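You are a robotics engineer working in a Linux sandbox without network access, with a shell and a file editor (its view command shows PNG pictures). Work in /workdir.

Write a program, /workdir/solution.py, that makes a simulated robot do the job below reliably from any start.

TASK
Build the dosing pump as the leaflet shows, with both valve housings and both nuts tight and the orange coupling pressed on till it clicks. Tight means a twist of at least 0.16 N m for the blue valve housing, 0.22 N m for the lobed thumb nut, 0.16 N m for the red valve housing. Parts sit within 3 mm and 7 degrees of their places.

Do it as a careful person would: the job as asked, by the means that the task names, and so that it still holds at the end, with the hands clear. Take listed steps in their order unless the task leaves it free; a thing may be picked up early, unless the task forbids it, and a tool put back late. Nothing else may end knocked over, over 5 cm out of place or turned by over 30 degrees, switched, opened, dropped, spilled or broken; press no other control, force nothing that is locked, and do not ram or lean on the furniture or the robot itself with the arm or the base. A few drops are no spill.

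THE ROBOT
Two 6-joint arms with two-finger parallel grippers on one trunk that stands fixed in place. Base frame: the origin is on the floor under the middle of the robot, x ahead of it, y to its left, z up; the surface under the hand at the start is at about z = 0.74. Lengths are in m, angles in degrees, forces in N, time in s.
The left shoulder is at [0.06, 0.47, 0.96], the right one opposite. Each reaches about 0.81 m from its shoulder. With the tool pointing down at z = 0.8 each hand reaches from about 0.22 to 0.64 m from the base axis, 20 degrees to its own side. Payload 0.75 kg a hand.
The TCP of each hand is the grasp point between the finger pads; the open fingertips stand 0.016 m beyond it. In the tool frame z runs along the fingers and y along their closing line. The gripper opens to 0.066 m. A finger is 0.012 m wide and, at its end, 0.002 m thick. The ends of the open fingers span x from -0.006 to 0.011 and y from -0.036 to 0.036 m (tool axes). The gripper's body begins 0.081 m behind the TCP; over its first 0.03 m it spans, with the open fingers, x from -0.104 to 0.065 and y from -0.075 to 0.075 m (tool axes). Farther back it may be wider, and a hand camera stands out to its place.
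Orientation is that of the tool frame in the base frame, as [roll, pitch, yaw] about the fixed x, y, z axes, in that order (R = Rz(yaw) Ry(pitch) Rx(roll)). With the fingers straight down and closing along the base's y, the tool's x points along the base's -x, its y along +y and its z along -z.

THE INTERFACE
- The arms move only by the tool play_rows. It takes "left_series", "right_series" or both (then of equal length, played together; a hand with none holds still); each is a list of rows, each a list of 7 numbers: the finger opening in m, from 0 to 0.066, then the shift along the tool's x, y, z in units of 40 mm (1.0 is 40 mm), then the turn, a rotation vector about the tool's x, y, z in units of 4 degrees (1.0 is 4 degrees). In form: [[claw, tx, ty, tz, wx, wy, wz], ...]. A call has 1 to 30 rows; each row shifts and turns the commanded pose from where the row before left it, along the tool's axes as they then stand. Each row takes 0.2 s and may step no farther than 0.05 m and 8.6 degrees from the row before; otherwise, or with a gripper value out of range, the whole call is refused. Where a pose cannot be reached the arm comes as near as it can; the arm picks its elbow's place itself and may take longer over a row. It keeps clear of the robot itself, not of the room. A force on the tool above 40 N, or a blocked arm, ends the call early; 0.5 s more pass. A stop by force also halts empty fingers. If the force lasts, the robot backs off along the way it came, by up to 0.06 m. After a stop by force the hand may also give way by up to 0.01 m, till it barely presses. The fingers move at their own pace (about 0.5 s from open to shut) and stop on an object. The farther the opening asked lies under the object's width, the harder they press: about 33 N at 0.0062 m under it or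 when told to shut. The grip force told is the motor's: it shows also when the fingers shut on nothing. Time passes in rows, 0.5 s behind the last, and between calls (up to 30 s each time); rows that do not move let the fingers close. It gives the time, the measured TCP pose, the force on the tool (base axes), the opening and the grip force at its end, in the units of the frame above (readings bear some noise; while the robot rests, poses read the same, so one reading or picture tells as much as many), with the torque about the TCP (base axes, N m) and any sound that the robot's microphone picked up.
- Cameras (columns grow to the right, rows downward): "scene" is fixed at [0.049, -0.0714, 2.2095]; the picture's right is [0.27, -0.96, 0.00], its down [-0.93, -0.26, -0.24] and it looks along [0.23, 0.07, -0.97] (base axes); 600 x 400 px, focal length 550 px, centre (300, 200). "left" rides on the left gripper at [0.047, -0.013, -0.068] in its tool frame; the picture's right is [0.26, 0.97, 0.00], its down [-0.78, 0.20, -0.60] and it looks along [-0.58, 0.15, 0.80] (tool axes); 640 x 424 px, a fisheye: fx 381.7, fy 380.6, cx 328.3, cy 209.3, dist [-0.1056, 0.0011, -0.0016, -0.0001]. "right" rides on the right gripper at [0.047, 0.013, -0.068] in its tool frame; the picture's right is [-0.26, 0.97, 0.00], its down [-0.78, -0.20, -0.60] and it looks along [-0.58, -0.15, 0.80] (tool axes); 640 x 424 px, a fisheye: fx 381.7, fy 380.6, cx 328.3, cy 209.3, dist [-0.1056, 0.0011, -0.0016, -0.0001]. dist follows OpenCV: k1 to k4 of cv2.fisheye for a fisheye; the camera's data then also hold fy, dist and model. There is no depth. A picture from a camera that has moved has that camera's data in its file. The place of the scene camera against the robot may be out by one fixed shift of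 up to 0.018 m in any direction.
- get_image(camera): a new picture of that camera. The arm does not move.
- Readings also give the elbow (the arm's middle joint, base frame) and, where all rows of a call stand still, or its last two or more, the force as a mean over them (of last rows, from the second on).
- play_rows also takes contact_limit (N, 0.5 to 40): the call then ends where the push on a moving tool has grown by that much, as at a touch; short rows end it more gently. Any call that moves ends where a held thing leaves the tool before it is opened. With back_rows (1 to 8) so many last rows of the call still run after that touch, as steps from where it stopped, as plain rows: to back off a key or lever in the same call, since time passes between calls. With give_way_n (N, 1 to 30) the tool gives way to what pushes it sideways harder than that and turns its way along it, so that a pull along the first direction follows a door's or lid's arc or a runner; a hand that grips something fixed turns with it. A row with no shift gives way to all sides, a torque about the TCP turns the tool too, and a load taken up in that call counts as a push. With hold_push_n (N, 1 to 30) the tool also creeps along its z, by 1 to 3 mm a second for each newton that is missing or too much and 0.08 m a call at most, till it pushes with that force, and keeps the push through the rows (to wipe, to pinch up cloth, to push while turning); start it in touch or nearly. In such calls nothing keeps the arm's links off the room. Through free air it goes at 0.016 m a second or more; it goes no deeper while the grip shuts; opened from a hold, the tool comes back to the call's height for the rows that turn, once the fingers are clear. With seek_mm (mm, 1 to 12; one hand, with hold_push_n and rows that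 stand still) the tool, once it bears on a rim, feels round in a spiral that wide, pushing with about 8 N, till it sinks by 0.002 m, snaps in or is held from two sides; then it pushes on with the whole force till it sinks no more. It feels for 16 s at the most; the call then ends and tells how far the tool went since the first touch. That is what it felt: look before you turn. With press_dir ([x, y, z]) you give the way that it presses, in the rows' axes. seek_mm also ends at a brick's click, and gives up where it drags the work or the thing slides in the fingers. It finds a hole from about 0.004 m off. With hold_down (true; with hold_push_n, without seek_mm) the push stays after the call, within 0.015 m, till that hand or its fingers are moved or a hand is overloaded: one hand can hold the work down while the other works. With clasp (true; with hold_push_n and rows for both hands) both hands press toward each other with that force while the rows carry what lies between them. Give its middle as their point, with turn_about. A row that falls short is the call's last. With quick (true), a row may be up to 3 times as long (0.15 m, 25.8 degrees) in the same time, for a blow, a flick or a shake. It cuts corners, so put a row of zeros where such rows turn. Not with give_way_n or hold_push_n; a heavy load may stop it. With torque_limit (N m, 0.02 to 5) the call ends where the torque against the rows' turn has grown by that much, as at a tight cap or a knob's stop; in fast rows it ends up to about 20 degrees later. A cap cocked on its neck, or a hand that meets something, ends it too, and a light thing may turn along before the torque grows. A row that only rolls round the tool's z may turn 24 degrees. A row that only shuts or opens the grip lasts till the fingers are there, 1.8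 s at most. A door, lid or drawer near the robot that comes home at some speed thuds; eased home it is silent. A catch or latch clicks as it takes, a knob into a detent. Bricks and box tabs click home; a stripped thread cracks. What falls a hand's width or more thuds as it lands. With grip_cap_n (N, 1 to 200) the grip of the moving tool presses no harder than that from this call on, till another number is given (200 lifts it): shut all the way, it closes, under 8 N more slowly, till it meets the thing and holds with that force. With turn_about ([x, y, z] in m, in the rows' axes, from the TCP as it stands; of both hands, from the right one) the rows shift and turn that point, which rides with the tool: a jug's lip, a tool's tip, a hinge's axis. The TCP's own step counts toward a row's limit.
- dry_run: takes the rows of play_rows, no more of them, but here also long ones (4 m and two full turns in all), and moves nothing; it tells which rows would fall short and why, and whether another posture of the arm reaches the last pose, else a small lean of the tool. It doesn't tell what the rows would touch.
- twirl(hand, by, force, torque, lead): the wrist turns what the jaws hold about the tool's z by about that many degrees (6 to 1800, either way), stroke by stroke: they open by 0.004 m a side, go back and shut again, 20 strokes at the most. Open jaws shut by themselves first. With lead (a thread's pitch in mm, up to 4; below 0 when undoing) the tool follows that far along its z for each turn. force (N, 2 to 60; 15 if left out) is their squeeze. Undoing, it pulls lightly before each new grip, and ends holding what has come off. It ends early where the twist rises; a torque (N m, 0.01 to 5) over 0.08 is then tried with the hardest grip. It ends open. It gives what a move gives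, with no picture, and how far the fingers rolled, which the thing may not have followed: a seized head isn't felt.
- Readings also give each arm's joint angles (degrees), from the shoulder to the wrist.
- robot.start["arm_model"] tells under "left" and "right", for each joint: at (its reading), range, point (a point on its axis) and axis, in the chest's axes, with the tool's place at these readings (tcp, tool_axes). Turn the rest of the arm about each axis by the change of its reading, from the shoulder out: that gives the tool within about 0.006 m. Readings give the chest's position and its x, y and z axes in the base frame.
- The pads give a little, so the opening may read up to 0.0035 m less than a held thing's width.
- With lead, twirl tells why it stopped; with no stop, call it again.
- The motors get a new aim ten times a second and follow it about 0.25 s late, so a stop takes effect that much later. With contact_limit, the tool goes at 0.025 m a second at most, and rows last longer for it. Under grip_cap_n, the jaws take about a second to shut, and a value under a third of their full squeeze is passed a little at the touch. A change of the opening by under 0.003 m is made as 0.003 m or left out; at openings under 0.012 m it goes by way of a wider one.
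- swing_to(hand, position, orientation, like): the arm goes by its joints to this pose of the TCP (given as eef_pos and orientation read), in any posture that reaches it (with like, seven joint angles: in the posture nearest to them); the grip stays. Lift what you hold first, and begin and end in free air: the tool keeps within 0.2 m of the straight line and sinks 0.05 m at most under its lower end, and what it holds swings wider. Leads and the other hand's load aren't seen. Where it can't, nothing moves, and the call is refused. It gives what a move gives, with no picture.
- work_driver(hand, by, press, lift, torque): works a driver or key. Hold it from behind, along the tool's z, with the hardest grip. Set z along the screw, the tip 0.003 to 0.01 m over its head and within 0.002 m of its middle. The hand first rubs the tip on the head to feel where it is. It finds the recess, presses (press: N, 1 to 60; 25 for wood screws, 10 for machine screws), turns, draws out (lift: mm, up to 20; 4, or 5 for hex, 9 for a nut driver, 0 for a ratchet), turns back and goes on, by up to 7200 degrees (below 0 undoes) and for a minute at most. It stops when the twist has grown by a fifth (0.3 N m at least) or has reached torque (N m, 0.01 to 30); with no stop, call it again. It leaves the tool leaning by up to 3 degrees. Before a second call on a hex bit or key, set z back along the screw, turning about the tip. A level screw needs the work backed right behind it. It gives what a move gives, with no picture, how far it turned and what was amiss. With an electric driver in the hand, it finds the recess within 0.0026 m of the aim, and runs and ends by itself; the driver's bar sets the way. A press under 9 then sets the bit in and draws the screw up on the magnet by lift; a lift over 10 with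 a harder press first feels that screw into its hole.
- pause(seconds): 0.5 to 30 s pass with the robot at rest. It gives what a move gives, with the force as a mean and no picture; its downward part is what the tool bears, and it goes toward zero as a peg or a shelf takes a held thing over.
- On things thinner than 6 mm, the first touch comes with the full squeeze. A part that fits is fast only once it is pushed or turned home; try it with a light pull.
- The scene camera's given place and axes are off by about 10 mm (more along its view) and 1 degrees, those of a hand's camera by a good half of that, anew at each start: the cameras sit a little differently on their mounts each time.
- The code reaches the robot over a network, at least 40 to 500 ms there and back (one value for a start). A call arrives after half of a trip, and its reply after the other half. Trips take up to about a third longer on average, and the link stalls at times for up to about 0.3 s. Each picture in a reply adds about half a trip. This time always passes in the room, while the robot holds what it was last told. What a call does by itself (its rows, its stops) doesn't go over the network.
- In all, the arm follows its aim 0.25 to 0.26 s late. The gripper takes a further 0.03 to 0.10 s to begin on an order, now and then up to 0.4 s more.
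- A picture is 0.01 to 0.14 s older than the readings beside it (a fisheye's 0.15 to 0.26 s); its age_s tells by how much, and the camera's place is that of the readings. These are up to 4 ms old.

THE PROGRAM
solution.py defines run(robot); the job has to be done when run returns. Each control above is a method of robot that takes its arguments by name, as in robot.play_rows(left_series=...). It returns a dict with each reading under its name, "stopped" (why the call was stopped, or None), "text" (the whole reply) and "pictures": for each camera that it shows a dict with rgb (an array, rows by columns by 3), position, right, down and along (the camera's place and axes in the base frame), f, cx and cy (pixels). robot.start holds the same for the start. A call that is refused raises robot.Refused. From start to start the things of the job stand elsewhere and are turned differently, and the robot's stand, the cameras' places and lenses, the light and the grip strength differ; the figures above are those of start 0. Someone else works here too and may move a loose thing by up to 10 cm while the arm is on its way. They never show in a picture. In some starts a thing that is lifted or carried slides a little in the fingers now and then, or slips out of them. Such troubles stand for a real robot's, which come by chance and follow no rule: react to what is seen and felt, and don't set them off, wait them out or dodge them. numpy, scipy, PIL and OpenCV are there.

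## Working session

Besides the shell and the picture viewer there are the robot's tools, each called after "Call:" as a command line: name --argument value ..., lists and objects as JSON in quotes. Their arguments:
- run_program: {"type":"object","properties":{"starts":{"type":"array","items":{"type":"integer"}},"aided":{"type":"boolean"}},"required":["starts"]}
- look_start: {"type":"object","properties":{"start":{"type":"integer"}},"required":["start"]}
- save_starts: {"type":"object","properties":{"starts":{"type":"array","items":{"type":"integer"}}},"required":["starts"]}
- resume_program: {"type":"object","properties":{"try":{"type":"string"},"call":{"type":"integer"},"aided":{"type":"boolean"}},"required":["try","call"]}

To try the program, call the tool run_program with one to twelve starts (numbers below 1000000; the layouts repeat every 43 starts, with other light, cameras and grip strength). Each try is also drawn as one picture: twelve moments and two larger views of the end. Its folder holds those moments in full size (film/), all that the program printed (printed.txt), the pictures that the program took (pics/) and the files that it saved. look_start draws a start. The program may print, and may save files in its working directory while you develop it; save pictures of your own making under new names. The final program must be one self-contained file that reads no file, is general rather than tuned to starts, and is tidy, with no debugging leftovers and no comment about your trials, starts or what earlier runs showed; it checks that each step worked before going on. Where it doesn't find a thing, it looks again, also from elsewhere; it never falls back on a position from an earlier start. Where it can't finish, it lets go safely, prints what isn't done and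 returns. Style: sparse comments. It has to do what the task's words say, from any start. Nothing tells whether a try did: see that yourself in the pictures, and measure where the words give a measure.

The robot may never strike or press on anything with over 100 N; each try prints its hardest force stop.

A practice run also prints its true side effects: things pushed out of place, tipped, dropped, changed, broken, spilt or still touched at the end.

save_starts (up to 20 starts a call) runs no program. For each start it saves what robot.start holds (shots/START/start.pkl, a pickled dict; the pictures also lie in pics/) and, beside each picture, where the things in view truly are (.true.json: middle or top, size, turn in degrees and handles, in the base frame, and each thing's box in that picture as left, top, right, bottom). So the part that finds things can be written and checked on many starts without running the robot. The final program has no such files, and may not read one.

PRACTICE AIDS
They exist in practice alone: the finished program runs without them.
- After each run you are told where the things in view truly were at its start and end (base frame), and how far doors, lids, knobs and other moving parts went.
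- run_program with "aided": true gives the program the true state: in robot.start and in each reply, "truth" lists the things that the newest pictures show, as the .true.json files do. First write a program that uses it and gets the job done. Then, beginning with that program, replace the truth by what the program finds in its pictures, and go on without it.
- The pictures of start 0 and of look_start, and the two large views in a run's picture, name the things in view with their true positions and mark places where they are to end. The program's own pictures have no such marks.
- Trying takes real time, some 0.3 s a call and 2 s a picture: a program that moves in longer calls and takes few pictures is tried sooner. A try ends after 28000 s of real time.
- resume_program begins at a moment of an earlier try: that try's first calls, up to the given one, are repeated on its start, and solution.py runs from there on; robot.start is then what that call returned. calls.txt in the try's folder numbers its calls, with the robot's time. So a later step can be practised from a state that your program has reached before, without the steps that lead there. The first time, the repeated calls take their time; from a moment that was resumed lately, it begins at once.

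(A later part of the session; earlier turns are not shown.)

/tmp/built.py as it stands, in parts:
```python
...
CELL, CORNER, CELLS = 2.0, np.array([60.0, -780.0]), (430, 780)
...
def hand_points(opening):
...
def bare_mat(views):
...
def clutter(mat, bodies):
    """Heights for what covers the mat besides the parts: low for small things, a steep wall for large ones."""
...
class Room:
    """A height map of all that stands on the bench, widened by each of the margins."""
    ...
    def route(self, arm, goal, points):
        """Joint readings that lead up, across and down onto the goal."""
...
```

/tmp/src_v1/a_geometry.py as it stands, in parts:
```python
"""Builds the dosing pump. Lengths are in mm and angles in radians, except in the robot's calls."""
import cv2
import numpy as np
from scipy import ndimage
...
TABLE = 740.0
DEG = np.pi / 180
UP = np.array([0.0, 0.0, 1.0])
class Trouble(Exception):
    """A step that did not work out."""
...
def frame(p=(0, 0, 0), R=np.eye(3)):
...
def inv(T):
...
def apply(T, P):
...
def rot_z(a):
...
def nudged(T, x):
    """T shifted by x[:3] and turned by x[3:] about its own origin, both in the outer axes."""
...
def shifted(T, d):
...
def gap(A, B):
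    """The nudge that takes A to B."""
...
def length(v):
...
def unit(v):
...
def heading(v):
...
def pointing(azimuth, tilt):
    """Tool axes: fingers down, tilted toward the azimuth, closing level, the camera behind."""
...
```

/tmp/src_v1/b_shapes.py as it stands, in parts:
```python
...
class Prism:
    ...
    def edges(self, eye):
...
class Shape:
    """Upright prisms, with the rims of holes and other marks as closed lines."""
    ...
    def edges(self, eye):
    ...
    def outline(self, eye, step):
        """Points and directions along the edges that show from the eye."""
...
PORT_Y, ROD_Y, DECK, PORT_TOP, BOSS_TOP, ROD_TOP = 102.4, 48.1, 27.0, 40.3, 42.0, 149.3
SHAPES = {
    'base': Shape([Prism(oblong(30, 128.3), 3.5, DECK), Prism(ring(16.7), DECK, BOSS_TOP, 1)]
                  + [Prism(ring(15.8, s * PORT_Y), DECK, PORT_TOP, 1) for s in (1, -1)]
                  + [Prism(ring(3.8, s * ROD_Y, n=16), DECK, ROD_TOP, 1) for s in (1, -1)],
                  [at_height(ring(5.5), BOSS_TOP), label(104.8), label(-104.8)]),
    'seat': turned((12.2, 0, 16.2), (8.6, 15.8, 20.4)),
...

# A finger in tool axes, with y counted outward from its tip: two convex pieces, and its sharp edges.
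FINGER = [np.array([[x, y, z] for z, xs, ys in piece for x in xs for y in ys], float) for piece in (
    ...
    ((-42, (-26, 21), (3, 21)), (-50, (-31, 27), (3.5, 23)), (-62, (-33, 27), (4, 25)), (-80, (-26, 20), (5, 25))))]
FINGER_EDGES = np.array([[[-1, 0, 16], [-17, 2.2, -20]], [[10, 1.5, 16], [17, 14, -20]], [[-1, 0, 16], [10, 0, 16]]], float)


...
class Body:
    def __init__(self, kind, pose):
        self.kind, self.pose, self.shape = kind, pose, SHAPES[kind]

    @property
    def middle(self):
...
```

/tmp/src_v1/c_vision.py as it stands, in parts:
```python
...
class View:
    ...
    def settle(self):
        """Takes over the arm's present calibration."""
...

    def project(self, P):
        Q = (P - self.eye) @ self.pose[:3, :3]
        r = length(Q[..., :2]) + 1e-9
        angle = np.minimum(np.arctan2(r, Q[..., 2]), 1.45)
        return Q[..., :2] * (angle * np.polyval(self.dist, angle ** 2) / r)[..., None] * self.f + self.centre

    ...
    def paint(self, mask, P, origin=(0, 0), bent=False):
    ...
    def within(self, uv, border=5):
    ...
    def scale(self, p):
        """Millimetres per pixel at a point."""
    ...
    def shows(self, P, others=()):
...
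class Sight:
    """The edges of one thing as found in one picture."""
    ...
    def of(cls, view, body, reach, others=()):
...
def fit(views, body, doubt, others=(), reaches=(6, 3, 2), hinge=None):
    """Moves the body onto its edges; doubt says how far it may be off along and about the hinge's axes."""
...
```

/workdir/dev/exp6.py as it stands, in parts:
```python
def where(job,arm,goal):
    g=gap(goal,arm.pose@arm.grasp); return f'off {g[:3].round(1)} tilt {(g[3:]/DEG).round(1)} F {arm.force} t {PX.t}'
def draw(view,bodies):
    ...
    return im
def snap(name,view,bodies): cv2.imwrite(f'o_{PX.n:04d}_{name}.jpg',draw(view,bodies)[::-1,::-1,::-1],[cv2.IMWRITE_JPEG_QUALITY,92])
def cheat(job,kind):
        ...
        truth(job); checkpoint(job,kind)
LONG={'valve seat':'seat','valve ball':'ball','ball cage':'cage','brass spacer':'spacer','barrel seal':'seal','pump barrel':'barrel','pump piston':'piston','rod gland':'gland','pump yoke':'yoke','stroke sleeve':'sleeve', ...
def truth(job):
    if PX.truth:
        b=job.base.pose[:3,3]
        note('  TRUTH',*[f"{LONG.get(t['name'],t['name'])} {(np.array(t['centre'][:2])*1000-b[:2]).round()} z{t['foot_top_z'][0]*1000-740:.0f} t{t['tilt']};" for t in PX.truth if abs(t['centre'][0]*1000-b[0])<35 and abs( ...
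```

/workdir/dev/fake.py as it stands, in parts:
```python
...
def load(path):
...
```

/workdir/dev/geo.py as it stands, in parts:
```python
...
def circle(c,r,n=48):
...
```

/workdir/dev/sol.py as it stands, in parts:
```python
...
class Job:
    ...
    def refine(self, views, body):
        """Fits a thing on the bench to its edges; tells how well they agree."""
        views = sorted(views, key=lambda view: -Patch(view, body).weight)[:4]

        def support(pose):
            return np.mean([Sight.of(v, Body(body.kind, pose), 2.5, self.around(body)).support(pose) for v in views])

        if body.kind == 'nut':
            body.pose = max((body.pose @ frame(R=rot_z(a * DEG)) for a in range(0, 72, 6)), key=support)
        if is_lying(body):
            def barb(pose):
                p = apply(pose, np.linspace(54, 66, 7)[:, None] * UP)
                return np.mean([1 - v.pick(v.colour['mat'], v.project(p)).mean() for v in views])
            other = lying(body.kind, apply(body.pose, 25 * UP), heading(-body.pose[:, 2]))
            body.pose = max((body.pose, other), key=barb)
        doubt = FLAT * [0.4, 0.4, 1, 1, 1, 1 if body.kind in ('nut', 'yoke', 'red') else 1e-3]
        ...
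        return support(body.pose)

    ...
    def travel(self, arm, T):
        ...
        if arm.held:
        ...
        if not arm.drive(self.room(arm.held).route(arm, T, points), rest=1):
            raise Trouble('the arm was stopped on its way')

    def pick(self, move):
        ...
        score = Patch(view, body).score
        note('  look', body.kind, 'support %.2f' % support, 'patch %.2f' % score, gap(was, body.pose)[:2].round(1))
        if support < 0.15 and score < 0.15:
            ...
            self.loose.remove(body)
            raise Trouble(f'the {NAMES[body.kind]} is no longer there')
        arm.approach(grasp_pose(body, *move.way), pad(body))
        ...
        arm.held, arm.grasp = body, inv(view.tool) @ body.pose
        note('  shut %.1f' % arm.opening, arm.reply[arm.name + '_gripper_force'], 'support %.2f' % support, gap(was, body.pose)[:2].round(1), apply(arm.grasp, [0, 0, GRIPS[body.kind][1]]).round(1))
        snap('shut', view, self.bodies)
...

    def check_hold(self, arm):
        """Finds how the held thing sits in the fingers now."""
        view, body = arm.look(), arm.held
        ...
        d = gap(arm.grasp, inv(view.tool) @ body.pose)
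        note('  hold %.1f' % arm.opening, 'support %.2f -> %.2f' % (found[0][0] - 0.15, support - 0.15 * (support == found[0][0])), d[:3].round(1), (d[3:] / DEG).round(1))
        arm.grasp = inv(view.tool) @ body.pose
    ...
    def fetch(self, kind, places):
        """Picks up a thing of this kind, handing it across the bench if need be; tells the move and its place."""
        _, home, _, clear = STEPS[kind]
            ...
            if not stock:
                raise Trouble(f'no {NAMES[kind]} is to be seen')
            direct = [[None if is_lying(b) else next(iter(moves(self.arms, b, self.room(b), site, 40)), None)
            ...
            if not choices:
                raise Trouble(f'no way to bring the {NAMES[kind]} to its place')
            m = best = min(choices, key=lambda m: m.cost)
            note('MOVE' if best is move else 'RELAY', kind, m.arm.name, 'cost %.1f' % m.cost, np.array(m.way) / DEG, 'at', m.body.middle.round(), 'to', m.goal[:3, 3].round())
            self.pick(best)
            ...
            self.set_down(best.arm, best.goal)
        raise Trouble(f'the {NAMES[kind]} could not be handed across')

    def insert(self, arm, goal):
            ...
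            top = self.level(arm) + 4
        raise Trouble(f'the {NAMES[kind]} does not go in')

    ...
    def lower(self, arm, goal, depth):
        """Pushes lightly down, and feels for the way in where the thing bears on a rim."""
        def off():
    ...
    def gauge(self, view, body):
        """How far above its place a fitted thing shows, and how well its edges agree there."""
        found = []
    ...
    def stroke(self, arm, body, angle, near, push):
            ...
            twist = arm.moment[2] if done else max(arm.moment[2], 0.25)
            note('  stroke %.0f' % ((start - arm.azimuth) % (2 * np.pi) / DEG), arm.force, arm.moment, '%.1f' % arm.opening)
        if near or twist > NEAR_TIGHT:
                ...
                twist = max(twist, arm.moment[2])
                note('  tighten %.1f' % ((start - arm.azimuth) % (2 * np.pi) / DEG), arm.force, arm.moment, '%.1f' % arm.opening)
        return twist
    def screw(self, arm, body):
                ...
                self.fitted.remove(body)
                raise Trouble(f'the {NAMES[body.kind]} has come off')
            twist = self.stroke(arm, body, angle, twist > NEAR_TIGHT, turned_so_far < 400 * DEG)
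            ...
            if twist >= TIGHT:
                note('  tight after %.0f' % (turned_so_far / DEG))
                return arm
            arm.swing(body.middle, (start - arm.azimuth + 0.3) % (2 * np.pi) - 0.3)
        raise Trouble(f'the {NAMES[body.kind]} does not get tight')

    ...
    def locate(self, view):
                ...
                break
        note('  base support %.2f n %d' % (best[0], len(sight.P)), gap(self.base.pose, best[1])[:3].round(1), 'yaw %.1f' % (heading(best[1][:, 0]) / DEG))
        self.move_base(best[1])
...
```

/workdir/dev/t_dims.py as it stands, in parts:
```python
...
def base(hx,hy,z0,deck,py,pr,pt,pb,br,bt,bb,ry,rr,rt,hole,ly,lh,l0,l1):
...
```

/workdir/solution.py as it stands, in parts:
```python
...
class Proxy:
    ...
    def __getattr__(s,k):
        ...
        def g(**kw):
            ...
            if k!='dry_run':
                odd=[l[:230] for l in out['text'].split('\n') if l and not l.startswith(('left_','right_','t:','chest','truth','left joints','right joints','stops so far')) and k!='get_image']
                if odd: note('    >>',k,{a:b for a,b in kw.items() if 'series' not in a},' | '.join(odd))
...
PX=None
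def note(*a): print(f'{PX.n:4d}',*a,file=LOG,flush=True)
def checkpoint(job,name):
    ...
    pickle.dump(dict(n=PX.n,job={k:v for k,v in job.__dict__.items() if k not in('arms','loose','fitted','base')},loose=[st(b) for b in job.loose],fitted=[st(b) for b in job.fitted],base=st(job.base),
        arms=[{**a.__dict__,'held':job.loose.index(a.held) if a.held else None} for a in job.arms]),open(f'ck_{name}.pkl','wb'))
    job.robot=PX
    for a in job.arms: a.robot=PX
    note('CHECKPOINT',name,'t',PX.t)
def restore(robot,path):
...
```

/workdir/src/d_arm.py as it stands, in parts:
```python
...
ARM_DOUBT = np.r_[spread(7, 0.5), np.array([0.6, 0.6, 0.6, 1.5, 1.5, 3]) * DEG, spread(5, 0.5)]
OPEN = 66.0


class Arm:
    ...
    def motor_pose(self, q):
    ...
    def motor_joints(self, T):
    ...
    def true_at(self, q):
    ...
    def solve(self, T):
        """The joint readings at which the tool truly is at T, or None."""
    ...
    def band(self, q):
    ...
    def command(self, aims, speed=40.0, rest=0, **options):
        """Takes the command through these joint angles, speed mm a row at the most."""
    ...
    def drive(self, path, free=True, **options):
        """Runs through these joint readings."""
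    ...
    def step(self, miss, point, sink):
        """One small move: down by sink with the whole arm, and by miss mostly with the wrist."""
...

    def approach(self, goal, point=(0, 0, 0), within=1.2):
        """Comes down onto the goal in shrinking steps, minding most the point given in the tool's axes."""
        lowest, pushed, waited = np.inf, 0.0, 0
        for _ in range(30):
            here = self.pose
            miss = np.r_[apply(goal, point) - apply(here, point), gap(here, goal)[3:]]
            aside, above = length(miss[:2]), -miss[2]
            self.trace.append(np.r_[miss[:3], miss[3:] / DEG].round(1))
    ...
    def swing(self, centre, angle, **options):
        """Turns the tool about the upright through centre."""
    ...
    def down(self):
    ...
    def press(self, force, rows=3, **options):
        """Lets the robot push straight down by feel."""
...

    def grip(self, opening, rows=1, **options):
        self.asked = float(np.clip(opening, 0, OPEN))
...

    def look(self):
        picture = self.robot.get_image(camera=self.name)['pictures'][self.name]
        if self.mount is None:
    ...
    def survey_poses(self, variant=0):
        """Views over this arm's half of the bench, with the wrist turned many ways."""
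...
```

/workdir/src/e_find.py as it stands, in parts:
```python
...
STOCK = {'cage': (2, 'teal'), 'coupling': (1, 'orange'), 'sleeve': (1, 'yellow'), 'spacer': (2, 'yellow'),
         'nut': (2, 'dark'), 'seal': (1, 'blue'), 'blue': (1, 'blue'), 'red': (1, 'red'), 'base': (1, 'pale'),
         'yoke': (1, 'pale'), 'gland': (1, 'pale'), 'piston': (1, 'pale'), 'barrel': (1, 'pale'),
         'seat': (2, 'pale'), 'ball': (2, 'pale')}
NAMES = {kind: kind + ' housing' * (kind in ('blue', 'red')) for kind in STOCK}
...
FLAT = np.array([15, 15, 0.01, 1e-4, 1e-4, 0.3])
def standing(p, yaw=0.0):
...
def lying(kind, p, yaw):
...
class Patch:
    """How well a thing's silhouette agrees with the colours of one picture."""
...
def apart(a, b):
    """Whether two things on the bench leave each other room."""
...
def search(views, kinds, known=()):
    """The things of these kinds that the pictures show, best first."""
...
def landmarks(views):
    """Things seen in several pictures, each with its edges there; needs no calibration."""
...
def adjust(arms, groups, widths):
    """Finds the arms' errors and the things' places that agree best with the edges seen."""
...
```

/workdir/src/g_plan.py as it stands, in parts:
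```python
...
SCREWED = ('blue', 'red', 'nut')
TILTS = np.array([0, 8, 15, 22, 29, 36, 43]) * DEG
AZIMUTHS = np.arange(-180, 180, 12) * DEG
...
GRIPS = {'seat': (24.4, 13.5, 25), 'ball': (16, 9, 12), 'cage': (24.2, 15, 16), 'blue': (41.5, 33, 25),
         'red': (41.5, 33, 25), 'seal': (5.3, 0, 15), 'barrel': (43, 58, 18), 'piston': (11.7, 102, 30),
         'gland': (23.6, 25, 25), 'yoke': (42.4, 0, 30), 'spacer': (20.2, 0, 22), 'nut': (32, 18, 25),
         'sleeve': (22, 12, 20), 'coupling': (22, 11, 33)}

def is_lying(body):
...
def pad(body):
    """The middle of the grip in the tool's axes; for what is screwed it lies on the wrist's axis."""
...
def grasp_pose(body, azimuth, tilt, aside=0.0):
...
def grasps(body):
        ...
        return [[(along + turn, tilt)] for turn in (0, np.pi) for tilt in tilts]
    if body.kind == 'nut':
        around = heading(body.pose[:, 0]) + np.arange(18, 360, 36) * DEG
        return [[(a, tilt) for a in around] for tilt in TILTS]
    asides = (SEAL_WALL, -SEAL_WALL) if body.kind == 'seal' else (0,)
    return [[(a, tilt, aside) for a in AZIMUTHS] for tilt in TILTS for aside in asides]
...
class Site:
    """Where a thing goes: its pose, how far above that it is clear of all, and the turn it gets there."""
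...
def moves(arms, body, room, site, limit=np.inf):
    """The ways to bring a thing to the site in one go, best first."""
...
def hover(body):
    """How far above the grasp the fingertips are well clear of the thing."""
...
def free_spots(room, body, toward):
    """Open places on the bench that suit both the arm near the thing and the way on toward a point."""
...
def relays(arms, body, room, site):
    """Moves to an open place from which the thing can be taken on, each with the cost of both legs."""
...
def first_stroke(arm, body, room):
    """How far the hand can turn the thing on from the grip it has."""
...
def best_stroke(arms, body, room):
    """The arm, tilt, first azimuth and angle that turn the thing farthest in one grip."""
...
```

```bash
cd /workdir; cp -r src /tmp/src_030; python3 - <<'E'
import re
def sub(path,a,b,n=1):
    s=open(path).read(); assert a in s,(path,a); open(path,'w').write(s.replace(a,b,n))
B='src/b_shapes.py'
sub(B,"# A finger in tool axes, with y counted outward from its tip: two convex pieces, and its sharp edges.","# A finger in tool axes, with y counted outward from its tip, as two convex pieces.")
sub(B,"FINGER_EDGES = np.array([[[-1, 0, 16], [-17, 2.2, -20]], [[10, 1.5, 16], [17, 14, -20]], [[-1, 0, 16], [10, 0, 16]]], float)\n","")
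sub(B,"""    def __init__(self, kind, pose):
        self.kind, self.pose, self.shape = kind, pose, SHAPES[kind]
""","""    def __init__(self, kind, pose, shape=None):
        self.kind, self.pose, self.shape = kind, pose, shape or SHAPES[kind]
""")
s=open(B).read().rstrip()+'''


def joined(base, parts):
    """One shape for the base and the parts that stand on it."""
    prisms, marks = list(base.shape.prisms), list(base.shape.marks)
    for part in parts:
        p = apply(inv(base.pose), part.pose[:3, 3])
        prisms += [Prism(q.poly + p[:2], q.z0 + p[2], q.z1 + p[2], q.bevel) for q in part.shape.prisms]
        marks += [mark + p for mark in part.shape.marks]
    return Shape(prisms, marks)


'''
open(B,'w').write(s)

C='src/c_vision.py'
sub(C,"""    def project(self, P):""","""    def cover(self, bodies):
        for body in bodies:
            for prism in body.shape.prisms:
                P = apply(body.pose, prism.corners)
                if self.within(self.project(P)).any():
                    self.paint(self.hidden.view(np.uint8), P, bent=len(P) == 8)

    def project(self, P):""")

D='src/d_arm.py'
sub(D,"OPEN = 66.0\n","OPEN, STIFFNESS = 66.0, 0.7\n")
sub(D,"""        lowest, pushed, waited = np.inf, 0.0, 0
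""","""        lowest, pushed, waited = np.inf, 0.0, 0
        below = (apply(goal, point) - apply(self.pose, point))[2]
        if below > 4:
            self.rise(below + 6)
""")
sub(D,"""    def grip(self, opening, rows=1, **options):""","""    def relax(self):
        \"\"\"Takes the push off, so that the hand does not drop when it lets go.\"\"\"
        ease = 0.5 * self.band(self.joints) * np.eye(6)[1]
        excess = np.clip((self.force[2] - 3) / STIFFNESS, 0, 30)
        aim, lag = self.motor_joints(shifted(self.motor_pose(self.joints + self.lag), excess * UP)), self.lag
        if aim is not None:
            self.command([aim - ease])
            self.lag = lag - ease

    def grip(self, opening, rows=1, **options):""")

G='src/g_plan.py'
sub(G,"""    if body.kind == 'nut':
        around = heading(body.pose[:, 0]) + np.arange(18, 360, 36) * DEG
        return [[(a, tilt) for a in around] for tilt in TILTS]
""","")
sub(G,"'nut': (32, 18, 25)","'nut': (33.6, 18, 25)")
s=open(G).read().rstrip()+'\n\n\n'; open(G,'w').write(s)
E
cat > src/h_job.py <<'E'
# ---------------------------------------------------------------- the job

def note(*a):
    pass


def snap(*a):
    pass


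# In the leaflet's order. kind: its places along the base, and the height of its foot where it is let go,
# where the close fit begins, and where it clears all that is below.
PORTS, RODS = (PORT_Y, -PORT_Y), (ROD_Y, -ROD_Y)
STEPS = {'seat': (PORTS, 33, PORT_TOP, PORT_TOP), 'ball': (PORTS, 51, 49.5, 54), 'cage': (PORTS, 49.3, 53.5, 65),
         'blue': ((PORT_Y,), 35, PORT_TOP, 73), 'red': ((-PORT_Y,), 35, PORT_TOP, 73),
         'seal': ((0,), 41.5, 37.5, BOSS_TOP), 'barrel': ((0,), 36, BOSS_TOP, BOSS_TOP),
         'piston': ((0,), BOSS_TOP, 110, 110), 'gland': ((0,), 102.5, 173, 173), 'yoke': ((0,), 118, ROD_TOP, 173),
         'spacer': (RODS, 128, ROD_TOP, ROD_TOP), 'nut': (RODS, 146.3, ROD_TOP, ROD_TOP),
         'sleeve': ((0,), 136.5, 173, 173), 'coupling': ((0,), 166, 173, 173)}
# Where the things end that fall, are screwed or are pressed into place from there.
RESTS = {'ball': 48.1, 'seal': 28, 'blue': 29, 'red': 29, 'nut': 139.3, 'coupling': 161}
PITCH = {'blue': 2.0, 'red': 2.0, 'nut': 1.25}
# Twists as the motors read them, with room for their friction.
NEAR_TIGHT, TIGHT = 0.22, {'blue': 0.44, 'red': 0.44, 'nut': 0.5}
# The first nut stops this short of its spacer, or it would tip the yoke.
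FIRST_NUT = 1750 * DEG


def grips(arm, body):
    width = GRIPS[body.kind][0]
    return arm.opening > max(width - 8, 0.4 * width)


def turn_since(arm, azimuth):
    return (azimuth - arm.azimuth + 0.5) % (2 * np.pi) - 0.5


class Bench:
    """What stands where, and the looking that keeps this up to date."""

    def __init__(self, robot):
        self.arms = [Arm(robot, name) for name in ('left', 'right')]
        self.loose, self.fitted, self.base = [], [], None
        self.ground = np.full(CELLS, TABLE, np.float32)
        self.missed = []

    @property
    def bodies(self):
        return self.loose + self.fitted + [self.base] * (self.base is not None)

    def around(self, *without):
        return [b for b in self.bodies if b not in without]

    def room(self, *without):
        return Room(self.ground, self.around(*without))

    def spot(self, y, z):
        return self.base.pose @ frame((0, y, z))

    def go(self, arm, T):
        """Travels to the tool pose T through free air, with the other arm out of the way."""
        for other in self.arms:
            if other is not arm and abs(other.joints - other.home()).max() > 5 * DEG:
                self.travel(other, other.true_at(other.home()))
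        self.travel(arm, T)

    def travel(self, arm, T):
        points = hand_points(arm.opening)
        if arm.held:
            points = np.vstack([points, apply(arm.grasp, arm.held.shape.corners)])
        if not arm.drive(self.room(arm.held).route(arm, T, points), rest=1):
            raise Trouble('the arm was stopped on its way')

    def survey(self):
        """Calibrates both arms and finds the parts, looking again from elsewhere while some are missing."""
        views = []
        for arm in self.arms:
            arm.drive([arm.home()])
        for variant in range(3):
            for arm in self.arms:
                for T in arm.survey_poses(variant):
                    arm.drive([arm.solve(T)], rest=3)
                    views.append(arm.look())
                arm.drive([arm.home()])
            found = calibrate(self.arms, views)
            note('survey', len(found), [(b.kind, round(b.score, 2)) for b in found if b.score < 0.5])
            if len(found) == sum(count for count, _ in STOCK.values()):
                break
        self.ground = clutter(bare_mat(views), found)
        self.loose = [b for b in found if b.kind != 'base']
        self.base = next((b for b in found if b.kind == 'base'), None)
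        if self.base is None:
            raise Trouble('the base is not to be seen')
        for body in self.loose:
            self.refine(views, body)

    def refine(self, views, body):
        """Fits a thing on the bench to its edges; tells how well they agree."""
        views = sorted(views, key=lambda view: -Patch(view, body).weight)[:4]

        def support(pose):
            return np.mean([Sight.of(v, Body(body.kind, pose), 2.5, self.around(body)).support(pose) for v in views])

        def barb(pose):
            p = apply(pose, np.linspace(54, 66, 7)[:, None] * UP)
            return np.mean([1 - v.pick(v.colour['mat'], v.project(p)).mean() for v in views])

        if body.kind == 'nut':
            body.pose = max((body.pose @ frame(R=rot_z(a * DEG)) for a in range(0, 72, 6)), key=support)
        if is_lying(body):
            other = lying(body.kind, apply(body.pose, 25 * UP), heading(-body.pose[:, 2]))
            body.pose = max((body.pose, other), key=barb)
        doubt = FLAT * [0.4, 0.4, 1, 1, 1, 1 if body.kind in ('nut', 'yoke', 'red') else 1e-3]
        fit(views, body, doubt, self.around(body), (8, 4, 2.5))
        return support(body.pose)

    def lose(self, body):
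        self.loose.remove(body)
        self.missed.append(body)

    def lookouts(self, near):
        """Arms and poses to search from: first about a point, then all over the bench."""
        arms = sorted(self.arms, key=lambda arm: length(near - arm.shoulder))
        for turn in (0, 60, -60):
            for arm, tilt in product(arms, (0, 15, 30)):
                axes = pointing(heading(near - arm.shoulder) + turn * DEG, tilt * DEG)
                T = frame(np.r_[near[:2], 955] + (70 + 3 * tilt) * unit(axes[:, 0] * [1, 1, 0]), axes)
                if arm.solve(T) is not None:
                    yield arm, T
                    break
        for variant, arm in product(range(2), arms):
            for T in arm.survey_poses(variant):
                yield arm, T

    def look_for(self, kind, near, known):
        """Searches for a thing that is not where it was thought to be."""
        views = []
        for arm, T in self.lookouts(near):
            if not arm.held:
                arm.asked = OPEN
            try:
                self.go(arm, T)
            except Trouble:
                continue
            views.append(arm.look())
            views[-1].cover(known)
            snap('for', views[-1], known)
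            for body in search(views, [kind], known):
                fooled = sum(b.kind == kind and not apart(b, body) for b in self.missed) > 1
                note('  found', kind, len(views), body.middle.round(), 'score %.2f' % body.score, fooled)
                if not fooled and (len(views) > 1 or body.score > 0.6):
                    self.refine(views, body)
                    return body
        raise Trouble(f'no {NAMES[kind]} is to be seen')

    def move_base(self, pose):
        for body in self.fitted:
            body.pose = pose @ inv(self.base.pose) @ body.pose
        self.base.pose = pose

    def locate(self, view):
        """Follows the base, which may slide; tells whether it shows well enough for that."""
        last = standing(self.base.pose[:3, 3], heading(self.base.pose[:, 0]))
        firm = [b for b in self.fitted if b.kind not in ('seat', 'ball', 'cage', 'seal', 'nut', 'coupling')]
        shape, others, best = joined(self.base, firm), self.around(self.base, *firm), (0, 0, last)
        for x, y, yaw in [(0, 0, 0), *product((0, -7, 7), (0, -7, 7), (0, -4, 4))]:
            probe = Body('base', nudged(last, np.array([x, y, 0, 0, 0, yaw * DEG])), shape)
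            sight = fit([view], probe, np.array([4, 4, 0.8, 0.002, 0.002, 0.04]), others, (12, 6, 3, 2))[0]
            best = max(best, (sight.support(probe.pose), len(sight.P), probe.pose), key=lambda b: b[0])
            if best[0] > 0.5 or sight.expected < 40:
                break
        note('  base support %.2f n %d' % best[:2], gap(self.base.pose, best[2])[:3].round(1), 'z %.1f yaw %.1f' % (best[2][2, 3] - TABLE, heading(best[2][:, 0]) / DEG))
        if best[0] < 0.35 or best[1] < 60:
            return False
        self.move_base(best[2])
        return True

    def find_base(self, arm, view):
        """Makes sure of the base, from aside where it is hidden; tells whether this view was enough."""
        if self.locate(view):
            return True
        for aside in (80, -80):
            try:
                self.go(arm, shifted(view.tool, aside * view.tool[:3, 1] + 10 * UP))
            except Trouble:
                continue
            seen = arm.look()
            snap('aside', seen, self.bodies)
            if self.locate(seen):
                return False
        if arm.held:
            raise Trouble('the base is not where it was')
        self.refind_base()
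        return False

    def refind_base(self):
        pose = self.look_for('base', self.base.middle, self.loose).pose
        self.move_base(pose if pose[:2, 0] @ self.base.pose[:2, 0] > 0 else pose @ frame(R=rot_z(np.pi)))

    def gauge(self, view, body):
        """How far above its place a fitted thing shows, and how well its edges agree there."""
        found = []
        for rise in (0, 2, -2, 4, 6, 8, 11, 14):
            probe = Body(body.kind, shifted(body.pose, rise * UP))
            doubt = np.array([0.5, 0.5, 1.5, 0.002, 0.002, 0.1])
            sight = fit([view], probe, doubt, self.around(body), (6, 4, 2.5))[0]
            found.append((sight.support(probe.pose) - 0.004 * rise, probe.pose))
        support, pose = max(found, key=lambda f: f[0])
        note('  gauge', body.kind, 'support %.2f' % support, gap(body.pose, pose)[:3].round(1), 'z %.1f' % (pose[2, 3] - self.base.pose[2, 3]), 'own %.2f' % Patch(view, body).own)
        return pose[2, 3] - body.pose[2, 3], support


class Job(Bench):
    def __init__(self, robot):
        super().__init__(robot)
        self.todo = {kind: list(step[0]) for kind, step in STEPS.items()}

    # Taking and carrying

    def pick(self, move):
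        body, arm = move.body, move.arm
        width, _, squeeze = GRIPS[body.kind]
        arm.asked = min(width + 20, OPEN)
        for _ in range(3):
            self.go(arm, shifted(grasp_pose(body, *move.way), hover(body) * UP))
            view, was = arm.look(), body.pose
            support, score = self.refine([view], body), Patch(view, body).score
            note('  look', body.kind, 'support %.2f' % support, 'patch %.2f' % score, gap(was, body.pose)[:2].round(1))
            if support < (0.15 if score > 0.5 else 0.3):
                snap('gone', view, self.bodies)
                self.lose(body)
                raise Trouble(f'the {NAMES[body.kind]} is no longer there')
            if length(gap(was, body.pose)[:2]) < 6:
                break
        arm.approach(grasp_pose(body, *move.way), pad(body))
        note('  approach', len(arm.trace), arm.trace[-1]); arm.trace = []
        arm.grip(0, grip_cap_n=squeeze)
        view, was = arm.look(), body.pose
        support = self.refine([view], body)
        arm.hold(body, view.tool)
        note('  shut %.1f' % arm.opening, arm.reply[arm.name + '_gripper_force'], 'support %.2f' % support, gap(was, body.pose)[:2].round(1), apply(arm.grasp, [0, 0, GRIPS[body.kind][1]]).round(1))
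        snap('shut', view, self.bodies)
        arm.rise(25)
        self.check_hold(arm)

    def check_hold(self, arm):
        """Finds how the held thing sits in the fingers now."""
        view, body = arm.look(), arm.held
        if not grips(arm, body):
            snap('lost', view, self.bodies)
            raise Trouble(f'the {NAMES[body.kind]} is not in the fingers')
        was, found = view.tool @ arm.grasp, []
        hinge = frame(apply(view.tool, pad(body)), rot_z(arm.azimuth))
        for drop, tip, slid in [(0, 0, False), *product((0, 3, -3, 6), (0, -6, 6), [True])]:
            probe = Body(body.kind, nudged(hinge, np.r_[-drop * UP, tip * DEG * hinge[:3, 1]]) @ inv(hinge) @ was)
            doubt = np.array([0.4, 0.3, 3, 0.004, 0.08, 0.004] if slid else [0.2, 0.3, 0.4, 0.003, 0.01, 0.003])
            sight = fit([view], probe, doubt, self.around(body), (7, 4, 2.5), hinge)[0]
            found.append((sight.support(probe.pose) + 0.15 * (not slid), probe.pose))
            if found[0][0] > 0.75:
                break
        support, body.pose = max(found, key=lambda f: f[0])
        d = gap(arm.grasp, inv(view.tool) @ body.pose)
        note('  hold %.1f' % arm.opening, 'support %.2f -> %.2f' % (found[0][0] - 0.15, support - 0.15 * (support == found[0][0])), d[:3].round(1), (d[3:] / DEG).round(1))
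        arm.hold(body, view.tool)
        return view

    def let_go(self, arm, body):
        arm.held = None
        arm.relax()
        arm.grip(GRIPS[body.kind][0] + 9)

    def set_down(self, arm, goal):
        body = arm.held
        self.go(arm, shifted(goal, 25 * UP) @ inv(arm.grasp))
        self.check_hold(arm)
        arm.approach(shifted(goal, UP) @ inv(arm.grasp), arm.grasp[:3, 3], 2.5); arm.trace = []
        arm.press(1, rows=2)
        pose = arm.pose @ arm.grasp
        note('  touch', where(self, arm, goal))
        body.pose = standing(pose[:3, 3], heading(pose[:, 0]))
        self.let_go(arm, body)
        arm.rise(hover(body))

    def put_back(self, arm):
        body, room = arm.held, self.room(arm.held)
        for _, p in zip(range(8), free_spots(room, body, body.middle)):
            goals, costs = Site(standing(p), 0, room).costs(arm, body.kind, arm.grasp, AZIMUTHS)
            if costs.min() < 30:
                return self.set_down(arm, goals[costs.argmin()])
        raise Trouble(f'no room to put the {NAMES[body.kind]} down')

    def fetch(self, kind):
        """Picks up a thing of this kind, handing it across the bench if need be; tells the move and its place."""
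        (_, home, _, clear), places = STEPS[kind], self.todo[kind]
        for _ in range(4):
            if not any(b.kind == kind for b in self.loose):
                last = [b for b in self.missed if b.kind == kind] or [self.base]
                self.loose.append(self.look_for(kind, last[-1].middle, self.bodies))
            room, stock = self.room(), [b for b in self.loose if b.kind == kind]
            sites = [Site(self.spot(y, home), clear - home, room, 4 * (kind in SCREWED)) for y in places]
            direct = [[None if is_lying(b) else next(iter(moves(self.arms, b, self.room(b), site, 40)), None)
                       for site in sites] for b in stock]
            cost = np.array([[min(move.cost, 25) if move else 25 for move in row] for row in direct])
            i, j = min(zip(*linear_sum_assignment(cost)), key=lambda pair: cost[pair])
            body, move = stock[i], direct[i][j]
            choices = [move] if move else []
            if cost[i, j] > 14:
                choices += relays(self.arms, body, self.room(body), sites[j])
            if not choices:
                raise Trouble(f'no way to bring the {NAMES[kind]} to its place')
            m = best = min(choices, key=lambda m: m.cost)
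            note('MOVE' if best is move else 'RELAY', kind, m.arm.name, 'cost %.1f' % m.cost, np.array(m.way) / DEG, 'at', m.body.middle.round(), 'to', m.goal[:3, 3].round())
            self.pick(best)
            if best is move:
                return move, places[j]
            self.set_down(best.arm, best.goal)
        raise Trouble(f'the {NAMES[kind]} could not be handed across')

    # Fitting

    def insert(self, arm, place):
        """Lowers the held thing into its place on the base."""
        kind = arm.held.kind
        _, home, entry, clear = STEPS[kind]

        def tool_at(z):
            return shifted(self.base.pose @ place, (z - home) * UP) @ inv(arm.grasp)

        top = clear + 16
        self.go(arm, tool_at(top))
        for _ in range(4):
            view, before = self.check_hold(arm), self.base.pose
            if not self.find_base(arm, view) or length(gap(before, self.base.pose)[:2]) > 8:
                self.go(arm, tool_at(top))
                self.check_hold(arm)
            snap(kind, view, self.bodies)
            for z in sorted({clear, entry}, reverse=True):
                if z < top:
                    ok = arm.approach(tool_at(z + 2), arm.grasp[:3, 3], 0.8)
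                    note('  approach', ok, len(arm.trace), where(self, arm, self.base.pose @ place)); arm.trace = []
            if not grips(arm, arm.held):
                raise Trouble(f'the {NAMES[kind]} is not in the fingers')
            if entry < home or self.lower(arm, self.base.pose @ place, entry - home):
                return
            arm.rise(max(entry + 12 - self.level(arm), 12) if kind in SCREWED else 12)
            top = self.level(arm) + 4
        raise Trouble(f'the {NAMES[kind]} does not go in')

    def level(self, arm):
        return (arm.pose @ arm.grasp)[2, 3] - self.base.pose[2, 3]

    def lower(self, arm, goal, depth):
        """Pushes lightly down, and feels for the way in where the thing bears on a rim."""
        def off():
            return gap(goal, arm.pose @ arm.grasp)

        seeks, tolerance = 0, np.clip(depth / 3, 1.2, 2.5)
        while off()[2] > tolerance:
            before = off()[2]
            arm.press(3, rows=int(np.clip(before / 3 + 4, 4, 16)))
            note('  press', where(self, arm, goal))
            if off()[2] > max(tolerance, before - 3):
                if seeks == 2:
                    return False
                arm.press(4, seek_mm=3)
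                note('  seek', where(self, arm, goal))
                seeks, tolerance = seeks + 1, min(0.6 * depth, 2.8)
            if length(off()[:2]) > (4.5 if off()[2] > depth - 4 else 8):
                return False
            if off()[2] <= tolerance:
                view = self.check_hold(arm)
                snap('in', view, self.bodies)
        return True

    def stroke(self, arm, body, angle, near):
        """Turns the gripped thing on, in small steps once it is near tight, and lets go; tells the greatest twist."""
        start, twist, tight = arm.azimuth, 0.0, TIGHT[body.kind]
        if not near:
            options = dict(hold_push_n=3, press_dir=arm.down()) if body.turned < 400 * DEG else {}
            done = arm.swing(body.middle, -angle, rest=2, torque_limit=0.25, **options)
            twist = arm.moment[2] if done else max(arm.moment[2], 0.25)
            note('  stroke %.0f' % (turn_since(arm, start) / DEG), arm.force, arm.moment, '%.1f' % arm.opening)
        if near or twist > NEAR_TIGHT:
            arm.grip(0, grip_cap_n=200)
            twist, slack = 0.0, 0
            while twist < tight and turn_since(arm, start) < angle - 3 * DEG and slack < 8:
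                arm.swing(body.middle, -5 * DEG, rest=2)
                twist, slack = max(twist, arm.moment[2]), (slack + 1) * (arm.moment[2] < 0.15)
                note('  tighten %.1f' % (turn_since(arm, start) / DEG), arm.force, arm.moment, '%.1f' % arm.opening)
            twist *= slack < 8
        body.turned += turn_since(arm, start)
        height = max(STEPS[body.kind][1] - PITCH[body.kind] * body.turned / (2 * np.pi), RESTS[body.kind])
        body.pose = frame(np.r_[body.pose[:2, 3], self.base.pose[2, 3] + height], body.pose[:3, :3])
        self.let_go(arm, body)
        return twist

    def screw(self, body, most=np.inf, near=False):
        """Turns a thing that sits on its thread until it is tight, or has had the most turn that it is to get."""
        width, _, squeeze = GRIPS[body.kind]
        arm, tilt, start, angle = best_stroke(self.arms, body, self.room(body))
        note('  strokes', arm.name, tilt / DEG, start / DEG, angle / DEG)
        arm.asked = width + 9
        self.go(arm, shifted(grasp_pose(body, start, tilt), hover(body) * UP))
        body.tight, limit = False, min(most, body.turned + 3200 * DEG)
        while body.turned < limit - 20 * DEG:
            view = arm.look()
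            self.locate(view)
            snap('tw', view, self.bodies)
            arm.approach(grasp_pose(body, start, tilt), pad(body), 1.4); note('  approach', len(arm.trace), arm.trace[-1]); arm.trace = []
            arm.grip(0, grip_cap_n=squeeze)
            if not grips(arm, body):
                raise Trouble(f'the {NAMES[body.kind]} has come off')
            twist = self.stroke(arm, body, min(angle, limit - body.turned), near)
            near, body.tight = twist > NEAR_TIGHT, twist >= TIGHT[body.kind]
            if body.tight:
                break
            arm.swing(body.middle, turn_since(arm, start))
        note('  tight', body.tight, 'after %.0f' % (body.turned / DEG))
        self.inspect(arm, body)
        if not body.tight and limit < most:
            raise Trouble(f'the {NAMES[body.kind]} does not get tight')

    def tighten(self, kind):
        """Makes the things of this kind tight; the nuts in turn, until neither gives any more."""
        bodies = [b for b in self.fitted if b.kind == kind]
        if self.todo[kind]:
            return self.screw(bodies[0], FIRST_NUT)
        for k in range(len(bodies) * 3):
            body = bodies[-1 - k % len(bodies)]
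            before = body.turned
            self.screw(body, near=body.tight)
            if len(bodies) == 1 or (k > 0 and body.turned - before < 90 * DEG):
                return

    def click(self, arm):
        for force in (12, 20, 30):
            arm.press(force, rows=8)
            note('  click', force, where(self, arm, self.spot(0, 161)))
            if 'click' in arm.reply['text']:
                return True

    def inspect(self, arm, body):
        arm.rise(hover(body))
        view = arm.look()
        self.locate(view)
        self.gauge(view, body)
        snap('done', view, self.bodies)

    def install(self, kind):
        move, y = self.fetch(kind)
        arm, body, place = move.arm, move.body, inv(self.base.pose) @ move.goal
        self.insert(arm, place)
        if kind == 'coupling':
            self.click(arm)
        self.loose.remove(body)
        self.fitted.append(body)
        self.todo[kind].remove(y)
        body.pose = self.base.pose @ place
        if kind in SCREWED:
            arm.held = None
            self.stroke(arm, body, first_stroke(arm, body, self.room(body)), False)
            arm.rise(hover(body))
            self.tighten(kind)
        else:
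            body.pose = shifted(body.pose, (RESTS.get(kind, place[2, 3]) - place[2, 3]) * UP)
            self.let_go(arm, body)
            self.inspect(arm, body)

    def recover(self):
        """Frees the hands after a step has failed; what they still hold goes back on the bench."""
        for arm in self.arms:
            body = arm.held
            if body:
                arm.grip(0, rows=4)
                body.pose = arm.pose @ arm.grasp
                if grips(arm, body):
                    self.put_back(arm)
                else:
                    arm.held = None
                    self.lose(body)

    def build(self):
        for kind, places in self.todo.items():
            failures = 0
            while places:
                try:
                    self.recover()
                    self.install(kind)
                except Trouble as trouble:
                    note('TROUBLE', trouble)
                    failures += 1
                    if failures > 4 or 'to be seen' in str(trouble):
                        raise
            stage(self, kind)

    def withdraw(self):
        try:
            self.recover()
        except Trouble as trouble:
            print(f'Note: {trouble}.')
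        for arm in self.arms:
            try:
                if arm.asked == 0 and not arm.held:
                    arm.grip(arm.opening + 9)
                self.travel(arm, arm.true_at(arm.home()))
            except Trouble:
                arm.rise(80)


def main(job):
    try:
        if job.base is None:
            job.survey()
            stage(job, 'survey')
        job.build()
        print('The pump is built.')
    except Trouble as trouble:
        print(f'Not done: {trouble}. Still to fit:', ', '.join(NAMES[k] for k, places in job.todo.items() if places))
    finally:
        job.withdraw()
E
python3 - <<'E'
def sub(path,a,b,n=1):
    s=open(path).read(); assert a in s,(path,a); open(path,'w').write(s.replace(a,b,n))
sub('/workdir/src/a_geometry.py',"import cv2\n","from itertools import product\n\nimport cv2\n")
sub('/workdir/src/b_shapes.py',"shape or SHAPES[kind]\n","shape or SHAPES[kind]\n        self.turned, self.tight = 0.0, False\n")
s=open('/workdir/src/e_find.py').read().rstrip()+'''


def calibrate(arms, views):
    """Works out the arms' errors from the pictures; tells the things that they show."""
    if not arms[0].calibrated:
        adjust(arms, landmarks(views), (40, 20, 10, 6, 4, 2, 1.5))
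    for arm in arms:
        arm.calibrated = True
    for reaches in ((6, 4), (3, 2)):
        for view in views:
            view.settle()
        found = search(views, list(STOCK))
        for reach in reaches:
            groups = [(b, [Sight.of(v, b, reach, found) for v in views if v.within(v.project(b.middle), -60)])
                      for b in found if b.kind not in ('red', 'ball', 'nut')]
            adjust(arms, [(b, [s for s in sights if len(s.P) > 8]) for b, sights in groups], (reach, reach / 2))
    return found


'''
open('/workdir/src/e_find.py','w').write(s)
sub('/workdir/src/d_arm.py',"""    def look(self):""","""    def hold(self, body, tool):
        \"\"\"Notes how the thing sits in the tool; the fingers centre what they grip from outside.\"\"\"
        self.held, self.grasp = body, inv(tool) @ body.pose
        if body.kind != 'seal':
            aside = apply(self.grasp, GRIPS[body.kind][1] * UP)[1]
            self.grasp[1, 3] += np.clip(aside, -0.5, 0.5) - aside

    def look(self):""")
E
cat > dev/wrap.py <<'E'
import pickle,os,json,time
np.set_printoptions(precision=2,suppress=True,linewidth=200)
LOG=open('log.txt','w')
class Proxy:
    def __init__(s,r,n=0): s.r=r; s.n=n; s.start=r.start; s.Refused=r.Refused; s.t=0; s.truth=None
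    def __getattr__(s,k):
        f=getattr(s.r,k)
        def g(**kw):
            s.n+=1; out=f(**kw); s.t=out.get('t',s.t); s.truth=out.get('truth',s.truth)
            if k=='get_image' and s.truth: TR.write(json.dumps([s.n,s.t,s.truth])+'\n'); TR.flush()
            if k!='dry_run':
                odd=[l[:230] for l in out['text'].split('\n') if l and not l.startswith(('left_','right_','t:','chest','truth','left joints','right joints','stops so far')) and k!='get_image']
                if odd: note('    >>',k,{a:b for a,b in kw.items() if 'series' not in a},' | '.join(odd))
            return out
        return g
PX=None
TR=open('truth.jsonl','w')
def note(*a): print(f'{PX.n:4d}',*a,file=LOG,flush=True)
def checkpoint(job,name):
    for a in job.arms: a.robot=None; a.reply={k:v for k,v in a.reply.items() if k!='pictures'}
    st=lambda b:(b.kind,b.pose,b.turned,b.tight)
    pickle.dump(dict(n=PX.n,job={k:v for k,v in job.__dict__.items() if k not in('arms','loose','fitted','base','missed')},loose=[st(b) for b in job.loose],fitted=[st(b) for b in job.fitted],base=st(job.base),
        arms=[{**a.__dict__,'held':job.loose.index(a.held) if a.held else None} for a in job.arms]),open(f'ck_{name}.pkl','wb'))
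    for a in job.arms: a.robot=PX
    note('CHECKPOINT',name,'t',PX.t,'clock',time.strftime('%H:%M:%S'),'cpu %.0f'%time.process_time())
def mkbody(s):
    b=Body(*s[:2])
    if len(s)>2: b.turned,b.tight=s[2:]
    return b
def restore(robot,path,n=None):
    global PX
    d=pickle.load(open(path,'rb')); PX=Proxy(robot,n or d['n']); job=Job.__new__(Job); job.__dict__.update(d['job']); job.missed=[]
    job.loose=[mkbody(b) for b in d['loose']]; job.fitted=[mkbody(b) for b in d['fitted']]; job.base=mkbody(d['base']); job.arms=[]
    for s in d['arms']:
        a=Arm.__new__(Arm); a.__dict__.update(s); a.robot=PX; a.held=None if s['held'] is None else job.loose[s['held']]; job.arms.append(a)
    if 'todo' not in d['job']:
        job.todo={k:[y for y in s[0] if not any(b.kind==k and abs((inv(job.base.pose)@b.pose)[1,3]-y)<10 for b in job.fitted)] for k,s in STEPS.items()}
        for b in job.fitted:
            z=RESTS.get(b.kind,STEPS[b.kind][1]); b.pose=shifted(b.pose,(job.base.pose[2,3]+z-b.pose[2,3])*UP)
    return job
def fresh(robot):
    global PX
    PX=Proxy(robot); return Job(PX)
def where(job,arm,goal):
    g=gap(goal,arm.pose@arm.grasp); return f'off {g[:3].round(1)} tilt {(g[3:]/DEG).round(1)} F {arm.force} t {PX.t}'
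def draw(view,bodies):
    im=view.rgb.copy()
    for b in bodies:
        if not view.within(view.project(b.middle),-200): continue
        P,_=b.shape.outline(apply(inv(b.pose),view.eye),5*view.scale(b.middle)); P=apply(b.pose,P); P=P[view.shows(P,[x for x in bodies if x is not b])]
        for u in view.project(P): cv2.circle(im,tuple(np.int32(np.round(u))),0,(255,0,255),-1)
    return im
def snap(name,view,bodies): cv2.imwrite(f'o_{PX.n:04d}_{name}.jpg',draw(view,bodies)[::-1,::-1,::-1],[cv2.IMWRITE_JPEG_QUALITY,92])
LONG={'valve seat':'seat','valve ball':'ball','ball cage':'cage','brass spacer':'spacer','barrel seal':'seal','pump barrel':'barrel','pump piston':'piston','rod gland':'gland','pump yoke':'yoke','stroke sleeve':'sleeve','blue valve housing':'blue','red valve housing':'red','lobed thumb nut':'nut','rod coupling':'coupling','pump block':'base'}
def truth(job):
    if PX.truth:
        b=job.base.pose[:3,3]
        note('  TRUTH',*[f"{LONG.get(t['name'],t['name'])} {(np.array(t['centre'][:2])*1000-b[:2]).round()} z{t['foot_top_z'][0]*1000-740:.0f} t{t['tilt']};" for t in PX.truth if abs(t['centre'][0]*1000-b[0])<35 and abs(t['centre'][1]*1000-b[1])<135])
SEEN=[0]
def stage(job,name):
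    if PX.n>SEEN[0] and PX.t: truth(job); checkpoint(job,name)
    SEEN[0]=PX.n
E
cat > dev/m.py <<'E'
def run(robot):
    main(restore(robot,'/workdir/runs/030_start0/ck_spacer.pkl',959))
E
dev/build.sh dev/wrap.py dev/m.py; sed -n '955,962p' runs/030_start0/calls.txt
```

```text
955 1436.2 s get_image
956 1438.5 s play_rows
957 1440.3 s play_rows
958 1441.4 s play_rows
959 1441.7 s get_image
960 1442.8 s dry_run
961 1446.6 s play_rows
962 1446.9 s get_image
```

Call:
resume_program --try "030_start0" --call 959 --aided true

```text
start 0: the program ran to its end; ended at 2318 s after 515 calls; force stops 0; side effects: none; picture: runs/031_start0/film.png
truly, at the start (base frame, m): valve seat middle [0.314, -0.034, 0.75], turned -112.0 degrees; ball cage middle [0.251, -0.158, 0.751], turned 132.0 degrees; brass spacer middle [0.586, -0.173, 0.745], turned 118.0 degrees; valve seat middle [0.463, 0.46, 0.75], turned 104.0 degrees; valve ball middle [0.328, -0.109, 0.748], turned 100.0 degrees; ball cage middle [0.594, 0.192, 0.751], turned -46.0 degrees; brass spacer middle [0.267, -0.231, 0.745], turned -31.0 degrees; barrel seal middle [0.598, 0.082, 0.744], turned -136.0 degrees; pump barrel middle [0.355, 0.393, 0.777], turned -92.0 degrees; pump piston middle [0.57, -0.07, 0.805], turned 78.0 degrees; rod gland middle [0.466, -0.273, 0.757], turned 128.0 degrees; pump yoke middle [0.287, -0.443, 0.745], turned 44.0 degrees; stroke sleeve middle [0.399, -0.301, 0.751], turned 3.0 degrees; blue valve housing middle [0.427, 0.316, 0.765], turned 36.0 degrees; lobed thumb nut middle [0.438, -0.411, 0.752], turned 111.0 degrees; red valve housing middle [0.463, 0.238, 0.761], turned 49.0 degrees
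truly, at the end (base frame, m): brass spacer middle [0.428, -0.003, 0.873], turned 158.0 degrees; barrel seal middle [0.428, -0.051, 0.772], turned -67.0 degrees; pump barrel middle [0.427, -0.051, 0.813], turned 111.0 degrees; pump piston middle [0.428, -0.05, 0.847], turned 86.0 degrees; rod gland middle [0.427, -0.05, 0.859], turned 176.0 degrees; pump yoke middle [0.427, -0.051, 0.863], turned -91.0 degrees; stroke sleeve middle [0.428, -0.05, 0.887], turned -91.0 degrees; blue valve housing middle [0.429, 0.051, 0.794], turned -1.0 degrees; lobed thumb nut middle [0.428, -0.003, 0.89], turned -13.0 degrees; red valve housing middle [0.427, -0.153, 0.803], turned 57.0 degrees; lobed thumb nut middle [0.427, -0.099, 0.891], turned 132.0 degrees; rod coupling middle [0.428, -0.05, 0.919], turned 110.0 degrees
The pump is built.
```

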